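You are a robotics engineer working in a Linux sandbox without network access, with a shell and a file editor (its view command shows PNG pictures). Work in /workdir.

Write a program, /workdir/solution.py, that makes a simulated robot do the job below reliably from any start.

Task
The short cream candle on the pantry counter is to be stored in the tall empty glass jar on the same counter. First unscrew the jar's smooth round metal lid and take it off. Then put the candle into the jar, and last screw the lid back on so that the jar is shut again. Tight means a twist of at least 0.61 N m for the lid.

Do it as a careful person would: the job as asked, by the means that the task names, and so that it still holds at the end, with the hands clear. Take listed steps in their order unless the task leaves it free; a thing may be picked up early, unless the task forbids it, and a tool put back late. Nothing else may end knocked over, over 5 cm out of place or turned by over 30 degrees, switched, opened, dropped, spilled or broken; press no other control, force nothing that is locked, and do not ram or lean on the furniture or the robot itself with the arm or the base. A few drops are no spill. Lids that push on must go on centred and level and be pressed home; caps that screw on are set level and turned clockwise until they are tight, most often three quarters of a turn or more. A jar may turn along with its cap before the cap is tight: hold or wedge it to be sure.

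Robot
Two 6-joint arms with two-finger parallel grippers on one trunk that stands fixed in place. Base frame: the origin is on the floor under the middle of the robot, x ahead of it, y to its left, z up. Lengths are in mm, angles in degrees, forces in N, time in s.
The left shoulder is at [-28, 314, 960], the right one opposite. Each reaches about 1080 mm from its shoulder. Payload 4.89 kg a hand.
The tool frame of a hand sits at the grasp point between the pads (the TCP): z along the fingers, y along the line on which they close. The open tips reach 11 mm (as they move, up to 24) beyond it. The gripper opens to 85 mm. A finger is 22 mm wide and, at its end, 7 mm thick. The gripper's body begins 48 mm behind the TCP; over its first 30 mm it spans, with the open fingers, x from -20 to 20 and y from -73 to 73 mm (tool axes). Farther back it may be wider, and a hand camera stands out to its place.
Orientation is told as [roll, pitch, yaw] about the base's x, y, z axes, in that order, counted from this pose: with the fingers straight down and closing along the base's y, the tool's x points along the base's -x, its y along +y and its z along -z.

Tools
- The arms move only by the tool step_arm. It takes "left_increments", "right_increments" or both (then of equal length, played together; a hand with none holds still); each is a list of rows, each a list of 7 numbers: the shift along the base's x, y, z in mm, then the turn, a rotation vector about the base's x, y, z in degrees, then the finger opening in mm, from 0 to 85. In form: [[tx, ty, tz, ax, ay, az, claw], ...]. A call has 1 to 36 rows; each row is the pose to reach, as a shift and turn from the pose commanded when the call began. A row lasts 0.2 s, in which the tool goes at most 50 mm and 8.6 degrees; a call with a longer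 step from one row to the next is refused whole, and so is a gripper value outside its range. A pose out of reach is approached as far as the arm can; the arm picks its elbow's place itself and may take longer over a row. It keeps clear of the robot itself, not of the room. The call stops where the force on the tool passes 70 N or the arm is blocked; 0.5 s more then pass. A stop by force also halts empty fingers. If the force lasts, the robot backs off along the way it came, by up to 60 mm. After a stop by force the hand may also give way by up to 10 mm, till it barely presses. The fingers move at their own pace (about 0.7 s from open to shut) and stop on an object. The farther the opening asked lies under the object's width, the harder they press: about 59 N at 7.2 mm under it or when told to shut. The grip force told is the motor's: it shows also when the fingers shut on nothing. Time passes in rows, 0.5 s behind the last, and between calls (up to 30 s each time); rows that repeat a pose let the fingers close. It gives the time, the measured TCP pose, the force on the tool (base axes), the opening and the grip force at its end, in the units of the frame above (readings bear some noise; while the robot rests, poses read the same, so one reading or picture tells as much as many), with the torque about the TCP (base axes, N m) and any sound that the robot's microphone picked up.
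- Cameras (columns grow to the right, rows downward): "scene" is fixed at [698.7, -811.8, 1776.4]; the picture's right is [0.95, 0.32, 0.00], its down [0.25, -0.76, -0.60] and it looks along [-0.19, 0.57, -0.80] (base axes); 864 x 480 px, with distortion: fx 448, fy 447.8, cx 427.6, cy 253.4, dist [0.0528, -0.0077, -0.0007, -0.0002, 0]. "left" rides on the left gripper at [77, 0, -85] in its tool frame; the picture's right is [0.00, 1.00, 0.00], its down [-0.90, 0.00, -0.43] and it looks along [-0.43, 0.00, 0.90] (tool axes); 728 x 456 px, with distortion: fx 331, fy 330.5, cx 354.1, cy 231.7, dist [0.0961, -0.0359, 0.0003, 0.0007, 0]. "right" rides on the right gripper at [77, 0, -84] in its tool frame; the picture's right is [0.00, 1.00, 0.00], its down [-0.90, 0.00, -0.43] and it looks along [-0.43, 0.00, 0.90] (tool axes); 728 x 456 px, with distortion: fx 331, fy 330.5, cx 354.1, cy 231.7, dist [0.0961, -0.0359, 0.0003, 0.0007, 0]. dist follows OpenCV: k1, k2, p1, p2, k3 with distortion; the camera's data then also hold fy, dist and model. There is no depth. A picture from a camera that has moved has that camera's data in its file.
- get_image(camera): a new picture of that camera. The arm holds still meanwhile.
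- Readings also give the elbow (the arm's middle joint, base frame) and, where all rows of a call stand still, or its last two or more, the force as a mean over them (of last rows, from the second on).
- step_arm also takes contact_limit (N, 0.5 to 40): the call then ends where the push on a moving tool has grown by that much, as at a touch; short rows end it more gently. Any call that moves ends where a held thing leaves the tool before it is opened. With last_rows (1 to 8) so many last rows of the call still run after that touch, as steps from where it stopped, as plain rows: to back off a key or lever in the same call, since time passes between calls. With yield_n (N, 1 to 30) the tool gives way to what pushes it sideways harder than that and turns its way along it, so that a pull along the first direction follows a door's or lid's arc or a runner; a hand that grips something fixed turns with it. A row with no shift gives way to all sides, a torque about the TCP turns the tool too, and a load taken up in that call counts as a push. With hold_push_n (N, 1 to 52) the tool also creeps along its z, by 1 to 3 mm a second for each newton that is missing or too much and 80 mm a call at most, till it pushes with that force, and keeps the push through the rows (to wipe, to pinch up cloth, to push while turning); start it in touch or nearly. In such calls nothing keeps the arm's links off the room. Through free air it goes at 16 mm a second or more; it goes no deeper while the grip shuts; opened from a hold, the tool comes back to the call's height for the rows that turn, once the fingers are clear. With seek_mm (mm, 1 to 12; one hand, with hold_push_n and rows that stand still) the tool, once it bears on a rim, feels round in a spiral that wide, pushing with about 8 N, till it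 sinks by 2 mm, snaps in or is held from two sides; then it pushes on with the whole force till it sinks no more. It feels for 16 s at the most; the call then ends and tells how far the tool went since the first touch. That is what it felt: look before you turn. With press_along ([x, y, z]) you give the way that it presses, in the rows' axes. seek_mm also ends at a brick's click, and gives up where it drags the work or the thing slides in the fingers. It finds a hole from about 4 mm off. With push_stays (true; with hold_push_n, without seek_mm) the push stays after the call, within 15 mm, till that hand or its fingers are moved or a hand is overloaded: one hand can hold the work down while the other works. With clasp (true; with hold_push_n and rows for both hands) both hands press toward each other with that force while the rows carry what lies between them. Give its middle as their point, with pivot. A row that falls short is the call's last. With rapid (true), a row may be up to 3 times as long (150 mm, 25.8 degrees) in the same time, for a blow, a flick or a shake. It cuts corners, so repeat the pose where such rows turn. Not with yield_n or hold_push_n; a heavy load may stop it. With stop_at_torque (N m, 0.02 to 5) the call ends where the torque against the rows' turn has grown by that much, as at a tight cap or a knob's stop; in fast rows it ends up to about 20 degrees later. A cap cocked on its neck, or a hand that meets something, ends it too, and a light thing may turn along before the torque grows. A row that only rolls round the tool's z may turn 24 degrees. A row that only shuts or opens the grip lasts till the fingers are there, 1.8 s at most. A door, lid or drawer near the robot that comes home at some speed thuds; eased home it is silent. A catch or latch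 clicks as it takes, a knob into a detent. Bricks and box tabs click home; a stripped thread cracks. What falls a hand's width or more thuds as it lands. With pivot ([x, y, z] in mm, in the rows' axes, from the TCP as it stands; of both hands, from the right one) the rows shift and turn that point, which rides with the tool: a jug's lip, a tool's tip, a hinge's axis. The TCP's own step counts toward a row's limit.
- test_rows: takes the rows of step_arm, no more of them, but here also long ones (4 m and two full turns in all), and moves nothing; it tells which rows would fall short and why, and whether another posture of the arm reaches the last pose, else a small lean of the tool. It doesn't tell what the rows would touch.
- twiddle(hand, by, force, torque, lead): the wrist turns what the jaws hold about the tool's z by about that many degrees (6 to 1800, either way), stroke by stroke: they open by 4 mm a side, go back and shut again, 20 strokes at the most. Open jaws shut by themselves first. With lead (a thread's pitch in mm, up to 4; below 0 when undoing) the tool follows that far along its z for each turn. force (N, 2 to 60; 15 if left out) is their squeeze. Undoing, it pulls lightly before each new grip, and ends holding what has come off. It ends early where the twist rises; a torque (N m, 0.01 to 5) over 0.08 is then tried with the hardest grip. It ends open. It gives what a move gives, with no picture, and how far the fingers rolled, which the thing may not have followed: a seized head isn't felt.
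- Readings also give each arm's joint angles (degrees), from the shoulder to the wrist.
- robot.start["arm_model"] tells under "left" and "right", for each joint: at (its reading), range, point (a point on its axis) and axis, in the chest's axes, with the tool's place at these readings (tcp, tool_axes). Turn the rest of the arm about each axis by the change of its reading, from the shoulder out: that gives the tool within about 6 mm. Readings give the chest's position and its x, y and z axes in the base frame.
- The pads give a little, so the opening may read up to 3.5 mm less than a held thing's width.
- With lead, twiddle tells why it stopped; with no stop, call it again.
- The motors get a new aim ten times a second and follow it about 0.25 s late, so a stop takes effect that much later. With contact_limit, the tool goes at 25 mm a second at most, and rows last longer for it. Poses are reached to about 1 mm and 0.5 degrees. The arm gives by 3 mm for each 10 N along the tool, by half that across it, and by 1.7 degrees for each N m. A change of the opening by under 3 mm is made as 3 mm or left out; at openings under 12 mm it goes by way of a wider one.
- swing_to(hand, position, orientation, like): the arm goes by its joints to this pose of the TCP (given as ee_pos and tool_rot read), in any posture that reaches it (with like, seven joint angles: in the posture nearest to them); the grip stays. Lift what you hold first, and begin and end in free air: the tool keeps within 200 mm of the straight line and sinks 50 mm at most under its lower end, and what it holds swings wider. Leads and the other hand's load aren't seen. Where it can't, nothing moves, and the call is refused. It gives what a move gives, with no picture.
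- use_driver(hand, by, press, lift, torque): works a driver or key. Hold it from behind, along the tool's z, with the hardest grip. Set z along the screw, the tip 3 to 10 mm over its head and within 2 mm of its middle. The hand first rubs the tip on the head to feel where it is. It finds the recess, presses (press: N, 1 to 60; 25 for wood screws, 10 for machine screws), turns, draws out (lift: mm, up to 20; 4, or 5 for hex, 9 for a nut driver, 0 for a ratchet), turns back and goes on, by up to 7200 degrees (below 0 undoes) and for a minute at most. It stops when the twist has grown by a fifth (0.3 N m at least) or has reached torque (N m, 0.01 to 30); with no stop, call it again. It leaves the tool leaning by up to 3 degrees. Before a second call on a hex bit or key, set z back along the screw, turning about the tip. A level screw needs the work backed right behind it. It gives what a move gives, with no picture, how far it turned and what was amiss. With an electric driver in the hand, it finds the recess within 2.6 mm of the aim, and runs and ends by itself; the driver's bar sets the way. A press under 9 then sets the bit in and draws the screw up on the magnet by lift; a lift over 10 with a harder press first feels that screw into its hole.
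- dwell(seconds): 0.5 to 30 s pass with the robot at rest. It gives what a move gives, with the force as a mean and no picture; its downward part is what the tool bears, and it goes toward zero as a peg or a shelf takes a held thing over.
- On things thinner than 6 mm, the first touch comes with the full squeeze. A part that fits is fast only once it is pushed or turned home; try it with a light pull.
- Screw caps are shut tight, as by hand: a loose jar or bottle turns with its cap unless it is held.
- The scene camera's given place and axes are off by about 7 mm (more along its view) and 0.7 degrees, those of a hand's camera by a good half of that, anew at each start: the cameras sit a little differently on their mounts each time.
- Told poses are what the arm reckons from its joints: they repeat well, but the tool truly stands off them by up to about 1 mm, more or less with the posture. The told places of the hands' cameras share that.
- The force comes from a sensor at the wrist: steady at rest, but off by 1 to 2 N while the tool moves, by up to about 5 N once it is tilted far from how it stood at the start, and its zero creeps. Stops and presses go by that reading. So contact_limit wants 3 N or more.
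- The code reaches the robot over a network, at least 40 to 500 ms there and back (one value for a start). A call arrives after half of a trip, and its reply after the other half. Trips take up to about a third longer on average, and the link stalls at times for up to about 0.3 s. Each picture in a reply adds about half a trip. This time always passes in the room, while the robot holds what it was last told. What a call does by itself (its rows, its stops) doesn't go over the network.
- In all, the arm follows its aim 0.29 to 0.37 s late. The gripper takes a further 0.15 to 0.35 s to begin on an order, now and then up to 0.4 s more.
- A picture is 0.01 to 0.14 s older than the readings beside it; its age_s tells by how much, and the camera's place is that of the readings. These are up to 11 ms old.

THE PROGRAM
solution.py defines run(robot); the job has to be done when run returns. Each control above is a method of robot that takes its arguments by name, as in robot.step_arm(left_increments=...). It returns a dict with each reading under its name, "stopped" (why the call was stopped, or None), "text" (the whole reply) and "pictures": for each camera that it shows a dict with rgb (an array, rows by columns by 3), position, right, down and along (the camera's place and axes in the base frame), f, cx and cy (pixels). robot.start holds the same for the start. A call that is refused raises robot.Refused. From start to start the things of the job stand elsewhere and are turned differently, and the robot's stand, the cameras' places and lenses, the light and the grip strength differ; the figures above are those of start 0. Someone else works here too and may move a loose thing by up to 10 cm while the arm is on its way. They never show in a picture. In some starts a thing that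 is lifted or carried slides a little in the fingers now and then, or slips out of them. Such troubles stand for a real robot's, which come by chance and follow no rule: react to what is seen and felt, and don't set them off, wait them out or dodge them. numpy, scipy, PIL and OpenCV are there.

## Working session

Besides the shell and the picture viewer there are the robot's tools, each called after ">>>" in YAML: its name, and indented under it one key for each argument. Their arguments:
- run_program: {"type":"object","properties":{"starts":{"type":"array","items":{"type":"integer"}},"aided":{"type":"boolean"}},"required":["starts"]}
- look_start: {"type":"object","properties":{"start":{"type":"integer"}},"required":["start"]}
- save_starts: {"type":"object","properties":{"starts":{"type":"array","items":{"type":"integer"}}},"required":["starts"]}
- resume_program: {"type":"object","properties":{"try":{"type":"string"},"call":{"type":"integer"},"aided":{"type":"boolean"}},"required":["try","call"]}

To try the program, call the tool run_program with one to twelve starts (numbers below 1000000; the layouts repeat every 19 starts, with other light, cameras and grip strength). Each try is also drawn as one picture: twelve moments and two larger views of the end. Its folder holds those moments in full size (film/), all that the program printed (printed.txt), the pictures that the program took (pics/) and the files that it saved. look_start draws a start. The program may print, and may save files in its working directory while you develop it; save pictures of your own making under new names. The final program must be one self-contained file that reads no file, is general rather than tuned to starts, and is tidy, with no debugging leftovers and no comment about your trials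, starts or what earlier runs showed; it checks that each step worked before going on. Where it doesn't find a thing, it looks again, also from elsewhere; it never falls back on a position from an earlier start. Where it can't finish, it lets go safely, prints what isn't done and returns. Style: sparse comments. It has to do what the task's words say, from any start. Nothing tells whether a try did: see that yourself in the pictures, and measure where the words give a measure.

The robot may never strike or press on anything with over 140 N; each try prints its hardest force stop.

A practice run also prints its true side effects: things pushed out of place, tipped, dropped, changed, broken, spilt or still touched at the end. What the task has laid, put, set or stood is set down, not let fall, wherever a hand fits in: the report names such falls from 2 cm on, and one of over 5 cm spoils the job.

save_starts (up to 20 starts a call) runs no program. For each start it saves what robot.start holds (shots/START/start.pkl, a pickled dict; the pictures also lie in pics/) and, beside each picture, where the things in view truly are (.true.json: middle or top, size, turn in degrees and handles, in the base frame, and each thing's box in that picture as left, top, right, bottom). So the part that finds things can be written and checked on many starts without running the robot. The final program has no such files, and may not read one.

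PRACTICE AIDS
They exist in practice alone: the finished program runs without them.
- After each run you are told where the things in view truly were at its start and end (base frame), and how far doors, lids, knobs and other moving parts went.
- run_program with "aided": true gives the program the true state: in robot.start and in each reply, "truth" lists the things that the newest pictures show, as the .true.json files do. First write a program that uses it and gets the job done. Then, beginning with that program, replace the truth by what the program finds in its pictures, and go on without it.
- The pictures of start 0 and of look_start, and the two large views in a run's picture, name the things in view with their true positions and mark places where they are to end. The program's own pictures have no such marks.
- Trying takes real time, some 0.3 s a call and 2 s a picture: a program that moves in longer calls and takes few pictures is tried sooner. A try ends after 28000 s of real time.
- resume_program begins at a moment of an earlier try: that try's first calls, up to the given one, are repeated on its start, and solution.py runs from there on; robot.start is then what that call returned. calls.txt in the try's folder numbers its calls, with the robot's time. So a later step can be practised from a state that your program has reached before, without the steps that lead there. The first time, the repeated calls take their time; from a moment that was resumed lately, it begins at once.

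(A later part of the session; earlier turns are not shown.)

View /workdir/runs/034_start77/film.png

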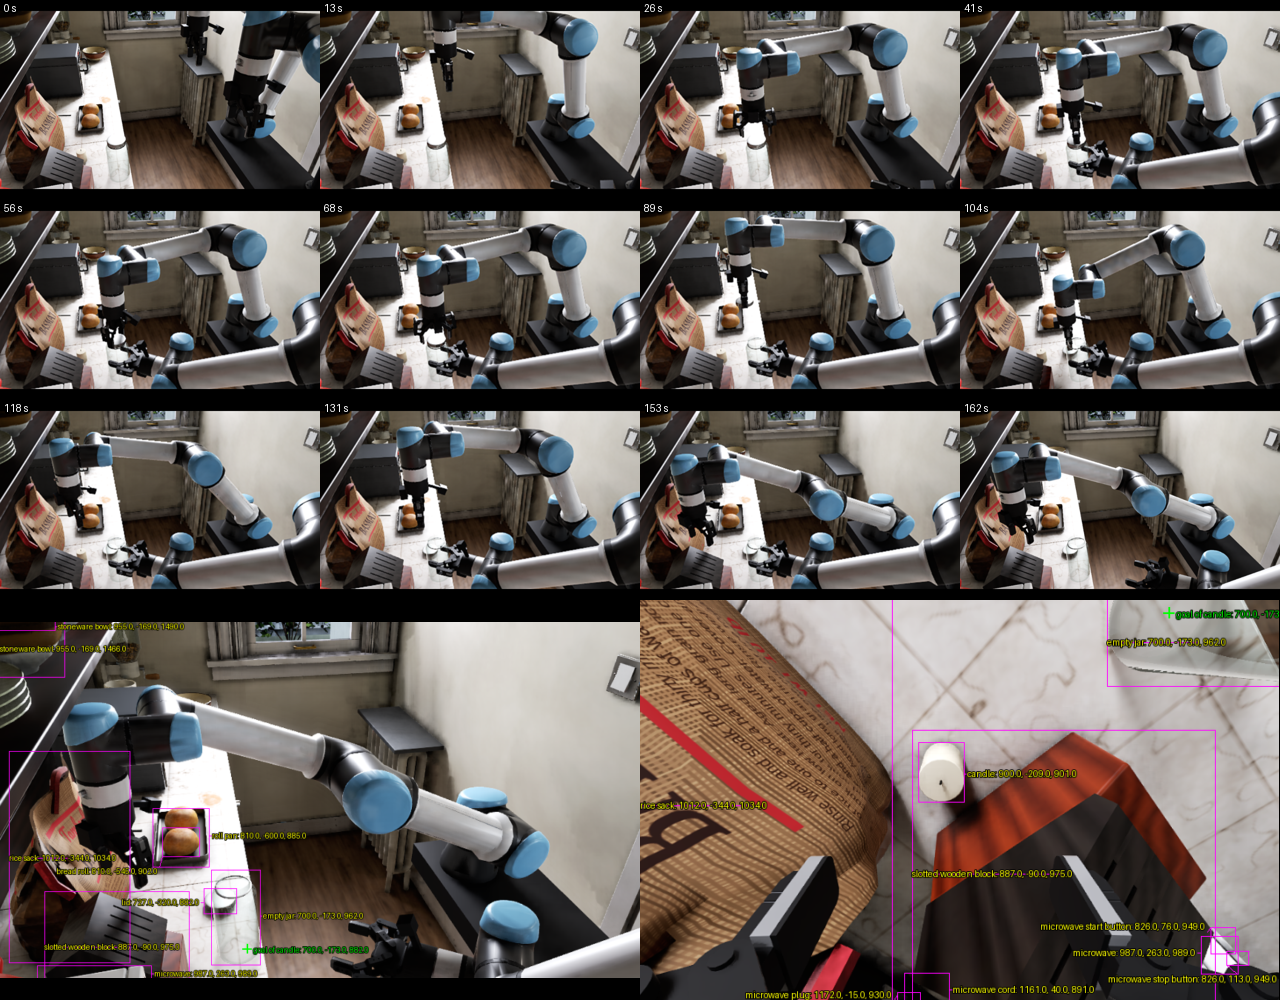

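```bash
cd /workdir/dev; wc -l sol.py; sed -n 1,330p sol.py
```

```text
988 sol.py
"""Stores the candle in the glass jar: lid off, candle in, lid on and tight.

The left hand holds the jar from the side; the right hand looks and does the rest.
"""
from collections import namedtuple
from contextlib import suppress

import cv2
import numpy as np
from scipy import ndimage
from scipy.optimize import least_squares
from scipy.spatial.transform import Rotation

COUNTER = 875.0
JAR_RADIUS, MOUTH_RADIUS, JAR_TOP = 41.0, 27.7, COUNTER + 174
LID_RADIUS, LID_FACE, LID_HEIGHT, LID_TOP = 33.5, 32.7, 14.0, COUNTER + 177
CANDLE_RADIUS, CANDLE_HEIGHT, CANDLE_TOP = 19.0, 52.0, COUNTER + 52
WORK_AREA, PARKING_END = (560, 940, -860, 260), -700

# Under the shelf, beyond x = LANE, the right hand stays at LOW; HIGH carries things over the jar.
LANE, LOW, HIGH = 745.0, 1085.0, 1140.0
HOVER = 28.0
LID_GRIP, LID_RISE = 4.5, 4.0
JAR_GRIP = COUNTER + 100
OPEN, SHUT = 85.0, 0.0
STROKE_END, LEAD = 85.0, 4.0
TIGHT, TIGHT_ENOUGH = 0.9, 0.7
SIDE_LEAN, TURN_LEAN, TURN_YAW = 20.0, 45.0, 45.0

# Outlines of the hands from above as discs: ahead, to the left, radius, height over the TCP.
RIGHT_OUTLINE = np.array([[0, 0, 45, 90], [0, 0, 45, 200], [0, 53, 20, 50], [0, -53, 20, 50], [-72, 0, 27, 80],
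                          [35, 0, 30, 75]])
FINGERS = RIGHT_OUTLINE[2:4]
FINGERTIPS = np.array([[0, 48, 3, 0], [0, -48, 3, 0]])
SWINGING_HAND = np.array([[0, 0, 90, 0]])
LYING_HAND = np.array([[-110, 0, 45, 0], [-190, 0, 45, 0]])
LEFT_OUTLINE = np.array([[ahead, side * left, radius, 0] for side in (1, -1) for ahead, left, radius in
                         [(0, 46, 12), (-35, 53, 20), (-65, 53, 20), (-100, 0, 50), (-160, 0, 50), (-220, 0, 50)]])

# Pairs give the value for the thing as it should stand, then for it fallen over.
Thing = namedtuple("Thing", "name radius tops grips turned_lean turned_rest")
CANDLE = Thing("candle", CANDLE_RADIUS, (CANDLE_TOP, COUNTER + 38), (CANDLE_TOP + 4, COUNTER + 27), 45.0, COUNTER + 24)
LID = Thing("lid", LID_RADIUS, (COUNTER + LID_HEIGHT,) * 2, (COUNTER + 19.5,) * 2, 75.0, COUNTER + 47)

Seen = namedtuple("Seen", "score xy fallen wick", defaults=(False, None))
Face = namedtuple("Face", "centre lean lean_axis score")


class Trouble(Exception):
    """The job can't go on."""


class Slipped(Trouble):
    """The right hand has lost what it carried."""


def unit(degrees):
    angle = np.radians(degrees)
    return np.stack([np.cos(angle), np.sin(angle)], -1)


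def at_height(xy, z):
    xy = np.asarray(xy, float)
    return np.concatenate([xy, np.full(xy.shape[:-1] + (1,), z)], -1)


def grid(box, step):
    axes = np.arange(box[0], box[1], step), np.arange(box[2], box[3], step)
    return np.stack(np.meshgrid(*axes, indexing="ij"), -1).astype(float)


def around(xy, reach):
    return xy[0] - reach, xy[0] + reach, xy[1] - reach, xy[1] + reach


def distance(a, b):
    return np.linalg.norm(np.subtract(a, b), axis=-1)


class View:
    """A picture in log colours with its camera; mount shifts the told place along the camera's axes."""

    def __init__(self, picture, mount):
        self.colour = np.log(picture["rgb"].astype(np.float32) + 20)
        self.white = np.percentile(self.colour[::4, ::4], 95, axis=(0, 1))
        self.matrix = np.array([[picture["f"], 0, picture["cx"]], [0, picture["fy"], picture["cy"]], [0, 0, 1]])
        self.dist = np.array(picture["dist"], float)
        self.axes = np.array([picture["right"], picture["down"], picture["along"]], float)
        self.position = picture["position"] + mount @ self.axes

    def project(self, points):
        """Pixels of the points; those far outside the picture get -1."""
        q = (points - self.position) @ self.axes.T
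        ahead = q[..., 2] > 0.55 * np.linalg.norm(q, axis=-1)
        x, y = (q[..., i] / np.maximum(q[..., 2], 1) for i in (0, 1))
        k1, k2, p1, p2, k3 = self.dist
        r = x * x + y * y
        gain = 1 + r * (k1 + r * (k2 + r * k3))
        bent = np.stack([x * gain + 2 * p1 * x * y + p2 * (r + 2 * x * x),
                         y * gain + 2 * p2 * x * y + p1 * (r + 2 * y * y)], -1)
        pixels = bent * np.diag(self.matrix)[:2] + self.matrix[:2, 2]
        return np.where(ahead[..., None], pixels, -1).astype(np.float32)

    def on_plane(self, pixels, point, normal):
        flat = cv2.undistortPoints(pixels.reshape(-1, 1, 2).astype(float), self.matrix, self.dist)
        rays = at_height(flat[:, 0], 1) @ self.axes
        return self.position + rays * ((point - self.position) @ normal / (rays @ normal))[:, None]

    def sample(self, points, image=None):
        """The picture at a grid of points, and which of them it shows."""
        pixels = self.project(points)
        shown = ((pixels > 1) & (pixels < np.array(self.colour.shape[1::-1]) - 2)).all(-1)
        return cv2.remap(self.colour if image is None else image, pixels, None, cv2.INTER_LINEAR), shown

    def bare_counter(self):
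        """Mask of the pale, colourless pixels clear of the open fingers."""
        relative = cv2.medianBlur(self.colour, 5) - self.white
        mask = (relative.mean(-1) > -1.0) & (np.ptp(relative, axis=-1) < 0.16)
        mask = cv2.morphologyEx(mask.astype(np.uint8), cv2.MORPH_CLOSE, np.ones((5, 5)))
        rows, columns = np.indices(mask.shape)
        mask[(rows > self.matrix[1, 2] + 50) & (abs(columns - self.matrix[0, 2]) > 100)] = 0
        return cv2.morphologyEx(mask, cv2.MORPH_OPEN, np.ones((7, 7)))


def band(inner, outer):
    n = int(outer) + 1
    radius = np.hypot(*np.mgrid[-n:n + 1, -n:n + 1])
    kernel = ((radius >= inner) & (radius <= outer)).astype(np.float32)
    return kernel / kernel.sum()


def edge_field(plan, shown, faint):
    """Edges of either sign as complex numbers up to 1 long, whose angle is twice their direction."""
    du, dv = np.gradient(cv2.GaussianBlur(plan, (0, 0), 0.9), axis=(0, 1))
    return ((du + 1j * dv) ** 2).sum(-1) * shown / ((du * du + dv * dv).sum(-1) + faint ** 2)


def ring_score(plan, shown, radius, faint):
    """How fully edges run along a circle about each cell."""
    edges, n = edge_field(plan, shown, faint), int(radius) + 3
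    u, v = np.mgrid[-n:n + 1, -n:n + 1]
    ring = np.exp(-(np.hypot(u, v) - radius) ** 2)
    ring /= ring.sum()
    twice = 2 * np.arctan2(v, u)
    return cv2.filter2D(edges.real, -1, ring * np.cos(twice)) + cv2.filter2D(edges.imag, -1, ring * np.sin(twice))


def peaks(score, cells, least, count):
    tops = np.argwhere((score == ndimage.maximum_filter(score, 9)) & (score > least))
    return sorted(((float(score[i, j]), cells[i, j]) for i, j in tops), key=lambda peak: -peak[0])[:count]


def spot_candle(view, top, box):
    """Scores and places of the likeliest pale, smooth discs with a dark wick at this height."""
    cells = grid(box, 1)
    plan, shown = view.sample(at_height(cells, top))
    ring = ring_score(plan, shown, CANDLE_RADIUS, 0.01)
    relative = (plan - view.white).astype(np.float32)
    grey, wax = relative.mean(-1), band(8, 15)
    level = cv2.filter2D(grey, -1, wax)
    spread = np.sqrt(np.maximum(cv2.filter2D(grey * grey, -1, wax) - level ** 2, 0))
    wick = level - cv2.erode(cv2.GaussianBlur(grey, (0, 0), 0.7), np.uint8(band(0, 4) > 0))
    pale = (level > -0.7) & (cv2.filter2D(np.ptp(relative, axis=-1), -1, wax) < 0.25)
    whole = cv2.filter2D(shown * 1.0, -1, wax) > 0.99
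    return peaks(ring * np.clip((wick - 2 * spread) / (4 * spread + 0.08), 0, 1) * pale * whole, cells, 0.15, 3)


def lying_outline(view, xy, heading):
    """Points round a lying candle, as seen on the plane of its axis, and their normals, as complex numbers."""
    centre = at_height(xy, COUNTER + CANDLE_RADIUS)
    rim = CANDLE_RADIUS * unit(np.arange(0, 360, 15)) @ [[*unit(heading + 90), 0], [0, 0, 1]]
    half = at_height(unit(heading), 0) * CANDLE_HEIGHT / 2
    rays = np.vstack([rim + half, rim - half]) + centre - view.position
    flat = (view.position + rays * (centre[2] - view.position[2]) / rays[:, 2:])[:, :2] - xy
    hull = cv2.convexHull(flat.astype(np.float32))[:, 0] @ [1, 1j]
    hull = np.append(hull, hull[0])
    way = np.append(0, np.cumsum(abs(np.diff(hull))))
    points = np.interp(np.linspace(0, way[-1], 81), way, hull)
    return (points[1:] + points[:-1]) / 2, 1j * np.exp(1j * np.angle(np.diff(points)))


def wick_darkness(view, xy, heading):
    strip = grid((28, 33, -8, 8.5), 0.5) @ [unit(heading), unit(heading + 90)]
    across = view.sample(at_height(xy + strip, COUNTER + CANDLE_RADIUS))[0].mean((0, 2))
    return (np.minimum(across[:-12], across[12:]) - across[6:-6]).max()


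def fit_lying_candle(view, guess):
    """Score, place and wick's heading of the lying candle that fits best near the guess."""
    edges = edge_field(*view.sample(at_height(grid(around(guess, 90), 1), COUNTER + CANDLE_RADIUS)), 0.015)
    shifts, fits = np.mgrid[-24:25, -24:25].reshape(2, -1, 1), []
    for heading in range(0, 180, 4):
        points, normals = lying_outline(view, guess, heading)
        rows, columns = np.clip(np.rint([points.real, points.imag]).astype(int)[:, None] + shifts + 90, 0, 179)
        fit = (edges[rows, columns] * normals.conj() ** 2).real.mean(-1)
        fits.append((fit.max(), guess + shifts[:, fit.argmax(), 0], heading))
    score, xy, heading = max(fits, key=lambda fit: fit[0])
    darkness, wick = max((wick_darkness(view, xy, end), end) for end in (heading, heading + 180))
    if darkness > 0.25:
        return score + 0.2, xy, wick
    # A wick that doesn't show is hidden behind the far end.
    return score, xy, heading + 180 * (unit(heading) @ (xy - view.position[:2]) < 0)


def spot_lying_candle(view, box):
    """Fits at the patches that are creamier than what lies round them, best first."""
    cells = grid(box, 2)
    plan, shown = view.sample(at_height(cells, COUNTER + CANDLE_RADIUS))
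    relative = (plan - view.white).astype(np.float32)
    pale = (relative.mean(-1) > -0.9) & (np.ptp(relative, axis=-1) < 0.3) & shown
    cream = np.clip(relative @ np.float32([-0.5, 1.5, -1]), -0.1, 0.2) * pale
    patch = cv2.filter2D(cream, -1, band(0, 8)) - cv2.filter2D(cream, -1, band(18, 24))
    patch *= cv2.filter2D(pale * 1.0, -1, band(0, 8)) > 0.95
    return sorted((fit_lying_candle(view, xy) for _, xy in peaks(patch, cells, 0.02, 4)), key=lambda fit: -fit[0])


def spot_loose_lid(view, box):
    """Scores and places of rings of the lid's size just over the counter, other than bright, coloured ones."""
    cells = grid(box, 1)
    plan, shown = view.sample(at_height(cells, COUNTER + LID_HEIGHT))
    inside = cv2.filter2D((plan - view.white).astype(np.float32), -1, band(0, 25))
    coloured = (inside.max(-1) > -0.6) & (np.ptp(inside, axis=-1) > 0.38)
    return peaks(ring_score(plan, shown, LID_FACE, 0.07) * ~coloured, cells, 0.3, 3)


def is_upturned(view, xy):
    """Whether the lid there shows its inner wall instead of its smooth face."""
    cells = grid(around(xy, 30), 1)
    plan, shown = view.sample(at_height(cells, COUNTER + LID_HEIGHT))
    face = ndimage.binary_erosion(shown & (distance(cells, xy) < 29), iterations=3)
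    return bool(face.any() and ndimage.gaussian_laplace(plan.mean(-1), 1.5)[face].std() > 0.009)


def spot_mouth(view, guess):
    cells = grid(around(guess, 50), 0.5)
    ring = ring_score(*view.sample(at_height(cells, JAR_TOP)), MOUTH_RADIUS / 0.5, 0.03)
    return next((xy for _, xy in peaks(ring * (distance(cells, guess) < 18), cells, 0.5, 1)), None)


def face_axes(pose):
    return Rotation.from_rotvec([*pose[3:], 0], degrees=True).as_matrix().T


def lid_rim(view, pose, reach):
    """Pixels of the first clear edge met on the way out from the middle of the lid's face."""
    radii = np.arange(LID_FACE - reach, LID_FACE + reach, 0.2)
    spokes = unit(np.arange(0, 360, 4)) @ face_axes(pose)[:2]
    points = pose[:3] + spokes[:, None] * radii[:, None]
    colours, shown = view.sample(points)
    slope = np.linalg.norm(ndimage.gaussian_filter1d(colours, 1.5, axis=1, order=1), axis=-1)
    peak = (slope == ndimage.maximum_filter1d(slope, 5, axis=1)) & shown
    peak &= slope > np.maximum(0.4 * slope.max(1, keepdims=True), 0.012)
    found = peak.any(1)
    return view.project(points[found, peak.argmax(1)[found]])


def fit_lid(view, guess):
    """The lid whose face lies near the guess, or None if no smooth disc of its size is there."""
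    def misfit(pose):
        return distance(view.on_plane(rim, pose[:3], face_axes(pose)[2]), pose[:3]) - LID_FACE

    pose = np.array([*guess, 0, 0], float)
    for reach in (6.0, 4.0, 3.0):
        rim = lid_rim(view, pose, reach)
        if len(rim) < 40:
            return None
        pose = least_squares(misfit, pose, loss="cauchy", f_scale=0.3, max_nfev=25).x
    support = np.sum(abs(misfit(pose)) < 0.6)
    face = view.sample(pose[:3] + grid((-19, 20, -19, 20), 1) @ face_axes(pose)[:2])[0].mean(-1)
    rough = (cv2.GaussianBlur(face, (0, 0), 1) - cv2.GaussianBlur(face, (0, 0), 3))[4:-4, 4:-4].std()
    if support < 50 or rough > 0.024:
        return None
    return Face(pose[:3], np.hypot(*pose[3:]), pose[3:], support - 1000 * rough)


def spot_lid(view, tops, box, step=1.5):
    """The best supported lid with its face near one of these heights, or None."""
    cells, lids = grid(box, step), []
    for top in tops:
        ring = ring_score(*view.sample(at_height(cells, top)), LID_FACE / step, 0.03)
        lids += [fit_lid(view, [*xy, top]) for _, xy in peaks(ring, cells, 0.4, 3)]
    lids = [lid for lid in lids if lid and min(abs(lid.centre[2] - top) for top in tops) < 9]
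    return max(lids, key=lambda lid: lid.score, default=None)


def sits_on_neck(lid):
    return lid is not None and lid.lean < 3.5 and lid.centre[2] < LID_TOP + LID_RISE + 3


def fit_mount(sightings):
    """The camera shift with which all (view, lid) sightings show the same shut jar, and their misfit."""
    terms = np.vstack([np.c_[view.axes.T, -np.eye(3)[:, :2]] for view, _ in sightings])
    wanted = np.concatenate([[0, 0, LID_TOP] - lid.centre for _, lid in sightings])
    solution = np.linalg.lstsq(terms, wanted, rcond=None)[0]
    return solution[:3], abs(terms @ solution - wanted).max()


def placed(outline, xy, yaw, lean=0):
    """Centres of an outline's discs for a hand at xy."""
    ahead = outline[:, [0, 3]] @ unit(lean)
    return np.asarray(xy)[..., None, :] + ahead[:, None] * unit(yaw) + outline[:, 1:2] * unit(yaw + 90)


def gap_to_discs(outline, xy, yaw, discs, lean=0):
    """Least room between the outline and the (centre, radius) discs."""
    points = placed(outline, xy, yaw, lean)
    gaps = np.full(points.shape[:-1], np.inf)
    for centre, radius in discs:
        gaps = np.minimum(gaps, distance(points, centre[..., None, :]) - radius)
    return (gaps - outline[:, 2]).min(-1)


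def wrapped(angle):
    return (angle + 180) % 360 - 180


class FreeSpace:
    """Where the pictures show bare counter, and where the sight lines to it pass at hand height."""
    STEP = 5

    def __init__(self):
        self.cells = grid(WORK_AREA, self.STEP)
        self.bare = np.zeros(self.cells.shape[:2], bool)
        self.open = self.bare.copy()
        self.front = WORK_AREA[1]

    def add(self, view):
        mask = view.bare_counter()
        for z, layer in ((COUNTER, self.bare), (COUNTER + 85, self.open)):
            value, shown = view.sample(at_height(self.cells, z), mask)
```

```bash
cd /workdir/dev; sed -n 330,760p sol.py
```

```text
            value, shown = view.sample(at_height(self.cells, z), mask)
            layer |= (value > 0) & shown

    def note_support(self, xy, radius):
        """A thing that stands on the counter shows that the front edge lies before it."""
        self.front = min(self.front, xy[0] - radius)
        self.bare |= distance(self.cells, xy) < radius + self.STEP

    def _gaps(self, free, points):
        gaps = (ndimage.distance_transform_edt(free) - 0.5) * self.STEP
        index = (points - self.cells[0, 0]) / self.STEP
        return ndimage.map_coordinates(gaps, np.moveaxis(index, -1, 0), order=1, mode="nearest")

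    def gap_on_counter(self, points):
        return self._gaps(self.bare & (self.cells[..., 0] > self.front), points)

    def gap_for_hand(self, outline, xy, yaw, discs=(), lean=0, low=False):
        """Least room between the hand and the discs or the tall (or also low) things seen."""
        free = self.bare | (self.open & (not low)) | (self.cells[..., 0] < self.front)
        gaps = self._gaps(free, placed(outline, xy, yaw, lean)) - outline[:, 2] - 10
        return np.minimum(gaps.min(-1), gap_to_discs(outline, xy, yaw, discs, lean))


class Hand:
    def __init__(self, robot, name, readings):
        self.robot, self.name, self.readings = robot, name, readings
        self.claw, self.lean = OPEN, 0.0
        self.carrying = False

    def read(self, key):
        return np.array(self.readings[f"{self.name}_{key}"], float)

    @property
    def position(self):
        return self.read("ee_pos")

    @property
    def turn(self):
        return Rotation.from_euler("xyz", self.read("tool_rot"), degrees=True)

    @property
    def yaw(self):
        return self.read("tool_rot")[2]

    def holds(self, width):
        return self.read("finger_force") > 5 and -4.5 < self.read("gripper_width") - width < 4

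    def nudge(self, shift=(0, 0, 0), turn=(0, 0, 0), pace=40.0, spin=8.0, hold=0, **limits):
        """Shifts and turns the tool in even rows; tells why it stopped short, if it did."""
        change = np.r_[shift, turn].astype(float)
        count = int(np.ceil(max(np.linalg.norm(shift) / pace, np.linalg.norm(turn) / spin, 1)))
        shares = np.minimum(np.arange(1, count + hold + 1) / count, 1)
        for first in range(0, len(shares), 36):
            done = shares[first - 1] if first else 0
            rows = [[*(change * (share - done)).tolist(), self.claw] for share in shares[first:first + 36]]
            self.readings.update(self.robot.step_arm(**{f"{self.name}_increments": rows}, **limits))
            if self.carrying and self.read("finger_force") < 5:
                self.carrying = False
                print("Something has slipped out of the fingers.")
                raise Slipped("the fingers lost their hold")
            if self.readings["stopped"]:
                return self.readings["stopped"]
        return None

    def feel_to(self, position, angles=None, **options):
        turn = (0, 0, 0)
        if angles is not None:
            turn = (Rotation.from_euler("xyz", angles, degrees=True) * self.turn.inv()).as_rotvec(degrees=True)
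        return self.nudge(np.subtract(position, self.position), turn, **options)

    def go_to(self, position, angles=None, **options):
        stopped = self.feel_to(position, angles, hold=1, **options)
        if stopped or distance(self.position, position) > 6:
            raise Trouble(f"the {self.name} hand didn't get to {np.round(position)}: {stopped or 'out of reach'}")

    def go_down(self, xy=None, z=None, yaw=None, lean=None, **options):
        """Goes there with the fingers down, leaning away from the camera by lean; what isn't given stays."""
        xy = self.position[:2] if xy is None else xy
        z = self.position[2] if z is None else z
        yaw = self.yaw if yaw is None else yaw
        if abs(yaw - self.yaw) > 175:
            self.go_to(self.position, [0, 0, (yaw + self.yaw) / 2])
        self.lean = self.lean if lean is None else lean
        self.go_to([*xy, z], [0, self.lean, yaw], **options)

    def feel_height(self, z, force=4, pace=2.0):
        return self.feel_to([*self.position[:2], z], pace=pace, contact_limit=force)

    def settle(self, xy):
        """Works off the small error that a move leaves."""
        for _ in range(3):
            if distance(xy, self.position[:2]) > 0.35:
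                self.nudge([*(xy - self.position[:2]), 0], hold=1)

    def grasp(self, width, claw=SHUT):
        self.set_claw(claw)
        self.carrying = self.holds(width)
        return self.carrying

    def set_claw(self, claw):
        self.carrying &= claw <= self.claw
        self.claw = claw
        self.nudge(hold=3)


class Job:
    def __init__(self, robot):
        self.robot = robot
        self.readings = dict(robot.start)
        self.left, self.right = (Hand(robot, name, self.readings) for name in ("left", "right"))
        self.mount = np.zeros(3)
        self.space = FreeSpace()
        self.views = []
        self.jar = self.jar_home = self.left_yaw = None
        self.loose = {}

    # Looking and getting about

    def look(self):
        view = View(self.robot.get_image(camera="right")["pictures"]["right"], self.mount)
        if self.right.claw == OPEN:
            self.space.add(view)
        return view

    def lane_point(self, xy):
        """The place in front of the shelf from which xy is reached, passing the jar on xy's side."""
        if xy[0] <= LANE or self.jar is None or distance(xy, self.jar) < 30:
            return np.array(xy, float)
        side = xy[1] - self.jar[1]
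        return np.array([LANE, self.jar[1] + np.copysign(max(abs(side), 100), side if abs(side) > 60 else -1)])

    def travel(self, xy, z, yaw):
        """Takes the right hand over the things on the counter to a place at height z (LOW or more)."""
        hand = self.right
        if hand.position[2] < LOW - 10:
            hand.go_down(z=LOW, pace=30)
        if hand.lean:
            hand.go_down(lean=0)
        if distance(hand.position[:2], xy) > 30:
            out, back = self.lane_point(hand.position[:2]), self.lane_point(xy)
            if distance(out, hand.position[:2]) > 1:
                hand.go_down(out, LOW, pace=30)
            if hand.position[2] < HIGH - 10:
                hand.go_down(z=HIGH, pace=30)
            hand.go_down(back, max(z, HIGH), yaw, pace=30)
            if distance(back, xy) > 1:
                hand.go_down(z=z)
        hand.go_down(xy, z, yaw, pace=30)

    def views_from(self, poses):
        """Yields the views from these (xy, z, yaw), or from as near to them as the hand gets."""
        for pose in poses:
            with suppress(Trouble):
                self.travel(*pose)
            yield self.look()

    def survey(self, second_round=False):
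        if second_round:
            return self.views_from(((690, y), 1190, 30) for y in (-650, -390, -130, 100))
        return self.views_from(((640, y), 1230, 0) for y in (-520, -260, 0))

    def held_jar(self, xy=None):
        """The jar, where it is or at xy, and the hand that holds it, as discs."""
        xy = self.jar if xy is None else xy
        centres = np.moveaxis(placed(LEFT_OUTLINE, xy, self.left_yaw), -2, 0)
        return [(xy, JAR_RADIUS), *zip(centres, LEFT_OUTLINE[:, 2])]

    # The jar

    def find_jar(self):
        for second_round in (False, True):
            self.views = list(self.survey(second_round))
            lids = [spot_lid(view, (LID_TOP - 6, LID_TOP + 6), WORK_AREA) for view in self.views]
            for lid in sorted(filter(None, lids), key=lambda lid: -lid.score):
                if self.measure_jar(lid.centre[:2]):
                    return
        raise Trouble("the jar wasn't found")

    def measure_jar(self, xy):
        """Looks at the lid from three poses, which also shows how the camera sits on its mount."""
        for _ in range(3):
            sightings = []
            for yaw in (0, STROKE_END, 0):
                self.jar = xy
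                self.travel(xy, LID_TOP + HOVER, yaw)
                view = self.look()
                lid = spot_lid(view, (LID_TOP - 6, LID_TOP, LID_TOP + 6), around(xy, 150))
                if lid is None:
                    break
                xy = lid.centre[:2]
                sightings.append((view, lid))
            if not sightings:
                return False
            if len(sightings) == 3:
                shift, misfit = fit_mount(sightings)
                if misfit < 1.2:
                    self.mount = self.mount + shift
                    self.views += [view for view, _ in sightings]
                    self.space.note_support(xy, JAR_RADIUS)
                    return True
        return False

    def lid_on_jar(self):
        return spot_lid(self.look(), (LID_TOP + 1,), around(self.jar, 150))

    def jar_stays(self, tolerance):
        lid = self.lid_on_jar()
        return lid is not None and distance(lid.centre[:2], self.jar) < tolerance

    def hold_jar(self):
        for _ in range(4):
            lid = self.lid_on_jar()
            if lid is None:
                self.find_jar()
                continue
            self.jar = lid.centre[:2]
            self.right.go_down(self.jar)
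            if self.try_holding_jar():
                return
            self.release_jar()
        raise Trouble("the left hand couldn't take hold of the jar")

    def try_holding_jar(self):
        yaws = np.arange(-50, 1, 5)
        gaps = np.array([self.space.gap_for_hand(LEFT_OUTLINE, self.jar, yaw) for yaw in yaws])
        self.left_yaw = yaws[np.argmax(np.minimum(gaps, 8) - 0.1 * abs(yaws + 35))]
        ahead = unit(self.left_yaw)
        self.left.go_to([*(self.jar - 220 * ahead), JAR_GRIP], sideways(self.left_yaw))
        for back in (130, 66):
            self.left.go_to([*(self.jar - back * ahead), JAR_GRIP], sideways(self.left_yaw), pace=20)
            if not self.jar_stays(2.5):
                return False
        if self.left.feel_to([*self.jar, JAR_GRIP], pace=4, hold=1, contact_limit=6) or not self.jar_stays(8):
            return False
        self.left.set_claw(SHUT)
        lid = self.lid_on_jar()
        if not self.left.holds(2 * JAR_RADIUS - 1) or lid is None or distance(lid.centre[:2], self.jar) > 8:
            return False
        self.jar = self.jar_home = lid.centre[:2]
        self.space.note_support(self.jar, JAR_RADIUS)
        return True

    def jar_places(self):
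        """Where the jar is, then the places to which it can be shifted without coming close to anything."""
        shifts = np.vstack([[0, 0], grid((-40, 41, -160, 161), 20).reshape(-1, 2)])
        paths = self.jar + shifts[:, None] * np.linspace(0, 1, 9)[:, None]
        discs = [(xy, thing.radius + 8) for thing, xy in self.loose.items()]
        rooms = [self.space.gap_on_counter(paths) - JAR_RADIUS, LANE - paths[..., 0], 100 - paths[..., 1],
                 self.space.gap_for_hand(LEFT_OUTLINE, paths, self.left_yaw, discs),
                 *(distance(paths, xy) - radius - JAR_RADIUS for xy, radius in discs)]
        return paths[np.all([room >= np.minimum(room[:, :1], 5) - 3 for room in rooms], axis=(0, 2)), -1]

    def shift_jar(self, xy):
        if distance(xy, self.jar) > 10:
            start = self.left.position
            self.left.nudge([0, 0, 3], hold=1)
            self.left.feel_to([*(start[:2] + xy - self.jar), start[2] + 3], pace=5, hold=1, contact_limit=8)
            self.left.nudge([0, 0, start[2] - self.left.position[2]], pace=1, hold=1)
            self.jar = self.jar + self.left.position[:2] - start[:2]

    def release_jar(self):
        self.left.set_claw(OPEN)
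        ahead = unit(self.left_yaw)
        way = np.clip(220 + (self.left.position[:2] - self.jar) @ ahead, 0, 220)
        self.left.nudge([*(-min(way, 70) * ahead), 0], pace=6)
        self.left.nudge([*(-max(way - 70, 0) * ahead), 0])

    # The lid

    def grip_lid_on_jar(self, top, yaw):
        hand = self.right
        hand.go_down(self.jar, yaw=yaw)
        if hand.feel_to([*self.jar, top + LID_GRIP], pace=5, hold=1, contact_limit=8):
            raise Trouble("the fingers met something beside the lid")
        rest = hand.read("ft_torque")[2]
        hand.set_claw(SHUT)
        if not hand.holds(2 * LID_RADIUS):
            raise Trouble("the fingers didn't close on the lid")
        return rest

    def unscrew(self):
        """Turns the lid stroke by stroke till a light pull lifts it; ends holding it."""
        hand, turned, press = self.right, 0, {}
        for _ in range(8):
            rest = self.grip_lid_on_jar(LID_TOP + min(turned * LEAD / 360, 4), -STROKE_END)
            hand.nudge([0, 0, 50 * LEAD / 360], [0, 0, 50], spin=3, hold=2, **press)
            if abs(hand.read("ft_torque")[2] - rest) > 0.5:
                # Still stiff: the jar turns along, so the next try presses it on the counter.
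                press = {"hold_push_n": 35}
            else:
                press = {}
                left_over = STROKE_END - hand.yaw
                hand.feel_to(hand.position + [0, 0, left_over * LEAD / 360], [0, 0, STROKE_END])
                turned += 2 * STROKE_END
            if turned > 200:
                seat = hand.position[2]
                if not hand.feel_height(seat + 14, force=6, pace=1) and hand.holds(2 * LID_RADIUS):
                    hand.carrying = True
                    return
                hand.nudge([0, 0, seat - hand.position[2]])
            hand.set_claw(OPEN)
            lid = self.lid_on_jar()
            if lid is not None:
                self.jar = lid.centre[:2]
        raise Trouble("the lid didn't come off")

    def check_neck(self):
        """The lid, if it lies on the jar's neck."""
        for yaw in (STROKE_END, 0):
            self.travel(self.jar, LID_TOP + HOVER + 8, yaw)
            lid = spot_lid(self.look(), (LID_TOP + 2, LID_TOP + 10), around(self.jar, 60))
            if lid is not None:
                return lid
        return None

    def grip_loose_lid(self, lid):
        """Grips a lid that lies on the neck, maybe askew, across its level diameter."""
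        hand = self.right
        yaw = np.degrees(np.arctan2(lid.lean_axis[1], lid.lean_axis[0])) % 180 - 90
        hand.go_down(lid.centre[:2], lid.centre[2] + 40, np.clip(yaw, -STROKE_END, STROKE_END))
        if hand.feel_height(lid.centre[2] + LID_GRIP, force=3) or not hand.grasp(2 * LID_RADIUS, 2 * LID_RADIUS - 3):
            raise Trouble("the lid lies askew on the jar")

    def open_jar(self):
        sightings = [(score, xy) for view in self.views for score, xy in spot_candle(view, CANDLE_TOP, WORK_AREA)
                     if score > 0.25 and distance(xy, self.jar) > 50]
        if sightings:
            self.loose[CANDLE] = max(sightings, key=lambda sighting: sighting[0])[1]
            self.space.note_support(self.loose[CANDLE], CANDLE_RADIUS)
        self.unscrew()
        for _ in range(4):
            with suppress(Slipped):
                self.park(LID)
                return
            self.right.set_claw(OPEN)
            lid = self.check_neck()
            if lid is None:
                return
            self.grip_loose_lid(lid)
        raise Trouble("the lid kept falling back on the jar")

    # Setting things on the counter

    def parking_place(self, thing, blocked, yaws, turning):
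        """Place and yaw at which the right hand has most room to set the thing down, or to turn it over."""
        space = self.space
        strip = space.front, space.front + 200, min(PARKING_END, self.jar[1] - 250), self.jar[1] - 90
        spots = grid(strip, 10).reshape(-1, 2)
        others = [(xy, other.radius + 8) for other, xy in self.loose.items() if other is not thing]
        rooms = [space.gap_on_counter(spots) - LID_RADIUS - 6, *(distance(spots, xy) - 60 for xy in blocked),
                 *(distance(spots, xy) - radius - LID_RADIUS for xy, radius in others)]
        if turning:
            rooms += [space.gap_for_hand(SWINGING_HAND, spots, 0, self.held_jar()),
                      space.gap_for_hand(LYING_HAND, spots, TURN_YAW, others, low=True)]
        gaps = np.array([[space.gap_for_hand(RIGHT_OUTLINE, spots, yaw) + 10, np.min(rooms, 0),
                          space.gap_for_hand(FINGERTIPS, spots, yaw, low=True) + 10,
                          gap_to_discs(RIGHT_OUTLINE, spots, yaw, self.held_jar()) - 5,
                          gap_to_discs(FINGERS, spots, yaw, others)] for yaw in yaws])
        merit = (np.minimum(gaps.min(1), 30) - 0.03 * distance(spots, self.jar) - 0.03 * np.abs(yaws)[:, None]
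                 - 3 * (spots[:, 0] > LANE))
        yaw, spot = np.unravel_index(merit.argmax(), merit.shape)
        return spots[spot], yaws[yaw]

    def park(self, thing, yaws=(0, 45, STROKE_END, -45), fallen=False):
        """Sets what the right hand holds on a free place, with the lean that the hand has now, and lets go."""
        hand, lean, rest, blocked = self.right, self.right.lean, thing.grips[fallen], []
        for looks_left in range(5, 0, -1):
            xy, yaw = self.parking_place(thing, blocked, yaws, turning=fallen or lean)
            self.loose[thing] = xy
            self.travel(xy, LOW, yaw)
            if thing is LID and looks_left > 3 and self.candle_has_come(xy):
                continue
            if lean:
                hand.go_down(lean=lean)
            if not hand.feel_height(rest + 12, force=5, pace=5):
                hand.feel_height(rest - 15, pace=1.5)
            if hand.position[2] < rest + 25:
                hand.set_claw(OPEN)
                hand.go_down(z=hand.position[2] + 40, pace=15)
                return
            blocked.append(xy)
        raise Trouble(f"there was no free place for the {thing.name}")

    def candle_has_come(self, xy):
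        """Whether the candle shows near xy, at another place than it was thought to be."""
        candle = self.see(CANDLE, self.look(), around(xy, 110))
        if candle is None or CANDLE in self.loose and distance(candle.xy, self.loose[CANDLE]) < 10:
            return False
        self.loose[CANDLE] = candle.xy
        return True

    def turn_over(self, thing):
        """Grips the parked thing leaning one way and sets it down leaning the other: its near end comes up."""
        hand = self.right
        hand.go_down(z=COUNTER + 110, pace=15)
        hand.go_down(self.loose[thing] - 8 * unit(TURN_YAW), yaw=TURN_YAW, lean=-TURN_LEAN)
        hand.feel_height(thing.grips[True] + 2, force=5, pace=4)
        if hand.grasp(2 * thing.radius):
            hand.go_down(z=COUNTER + 100, pace=15)
            hand.go_down(yaw=TURN_YAW - 180, lean=thing.turned_lean)
            hand.feel_height(thing.turned_rest, pace=3)
        hand.set_claw(OPEN)
        hand.nudge(hand.turn.apply([0, 0, 60]), pace=10)
        hand.go_down(z=COUNTER + 150, pace=20)
        hand.go_down(yaw=0, lean=0)

    # Taking things from the counter

    def see(self, thing, view, box, expected=None):
        """The likeliest place of the thing on the counter, or None; where it is expected, less evidence will do."""
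        if thing is CANDLE:
            found = [Seen(score, xy) for score, xy in spot_candle(view, CANDLE_TOP, box)]
            found += [Seen(min(score - 0.35, 0.42), xy, True, wick) for score, xy, wick in spot_lying_candle(view, box)]
        else:
            found = [Seen(score - 0.14, xy, is_upturned(view, xy)) for score, xy in spot_loose_lid(view, box)]
        found = [seen for seen in found if distance(seen.xy, self.jar) > 55]
        near = [seen for seen in found if expected is not None and distance(seen.xy, expected) < 0.8 * thing.radius]
        found = [seen for seen in near if seen.score > 0.22] or [seen for seen in found if seen.score > 0.33]
        return max(found, key=lambda seen: seen.score, default=None)

    def sightings(self, thing):
        """Yields where the thing shows: near its last place, then from along the counter and round the jar."""
        if thing in self.loose:
            guess = self.loose[thing]
            lookout = np.array([min(guess[0], LANE), guess[1]])
            views = self.views_from((lookout, LOW, yaw) for yaw in (0, STROKE_END, -STROKE_END))
            yield from filter(None, (self.see(thing, view, around(guess, 170), guess) for view in views))
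        round_jar = self.views_from((self.jar, HIGH, yaw) for yaw in (STROKE_END, -STROKE_END))
        for views in (self.survey(), round_jar, self.survey(True)):
            found = filter(None, (self.see(thing, view, WORK_AREA) for view in views))
            yield from sorted(found, key=lambda seen: -seen.score)
```

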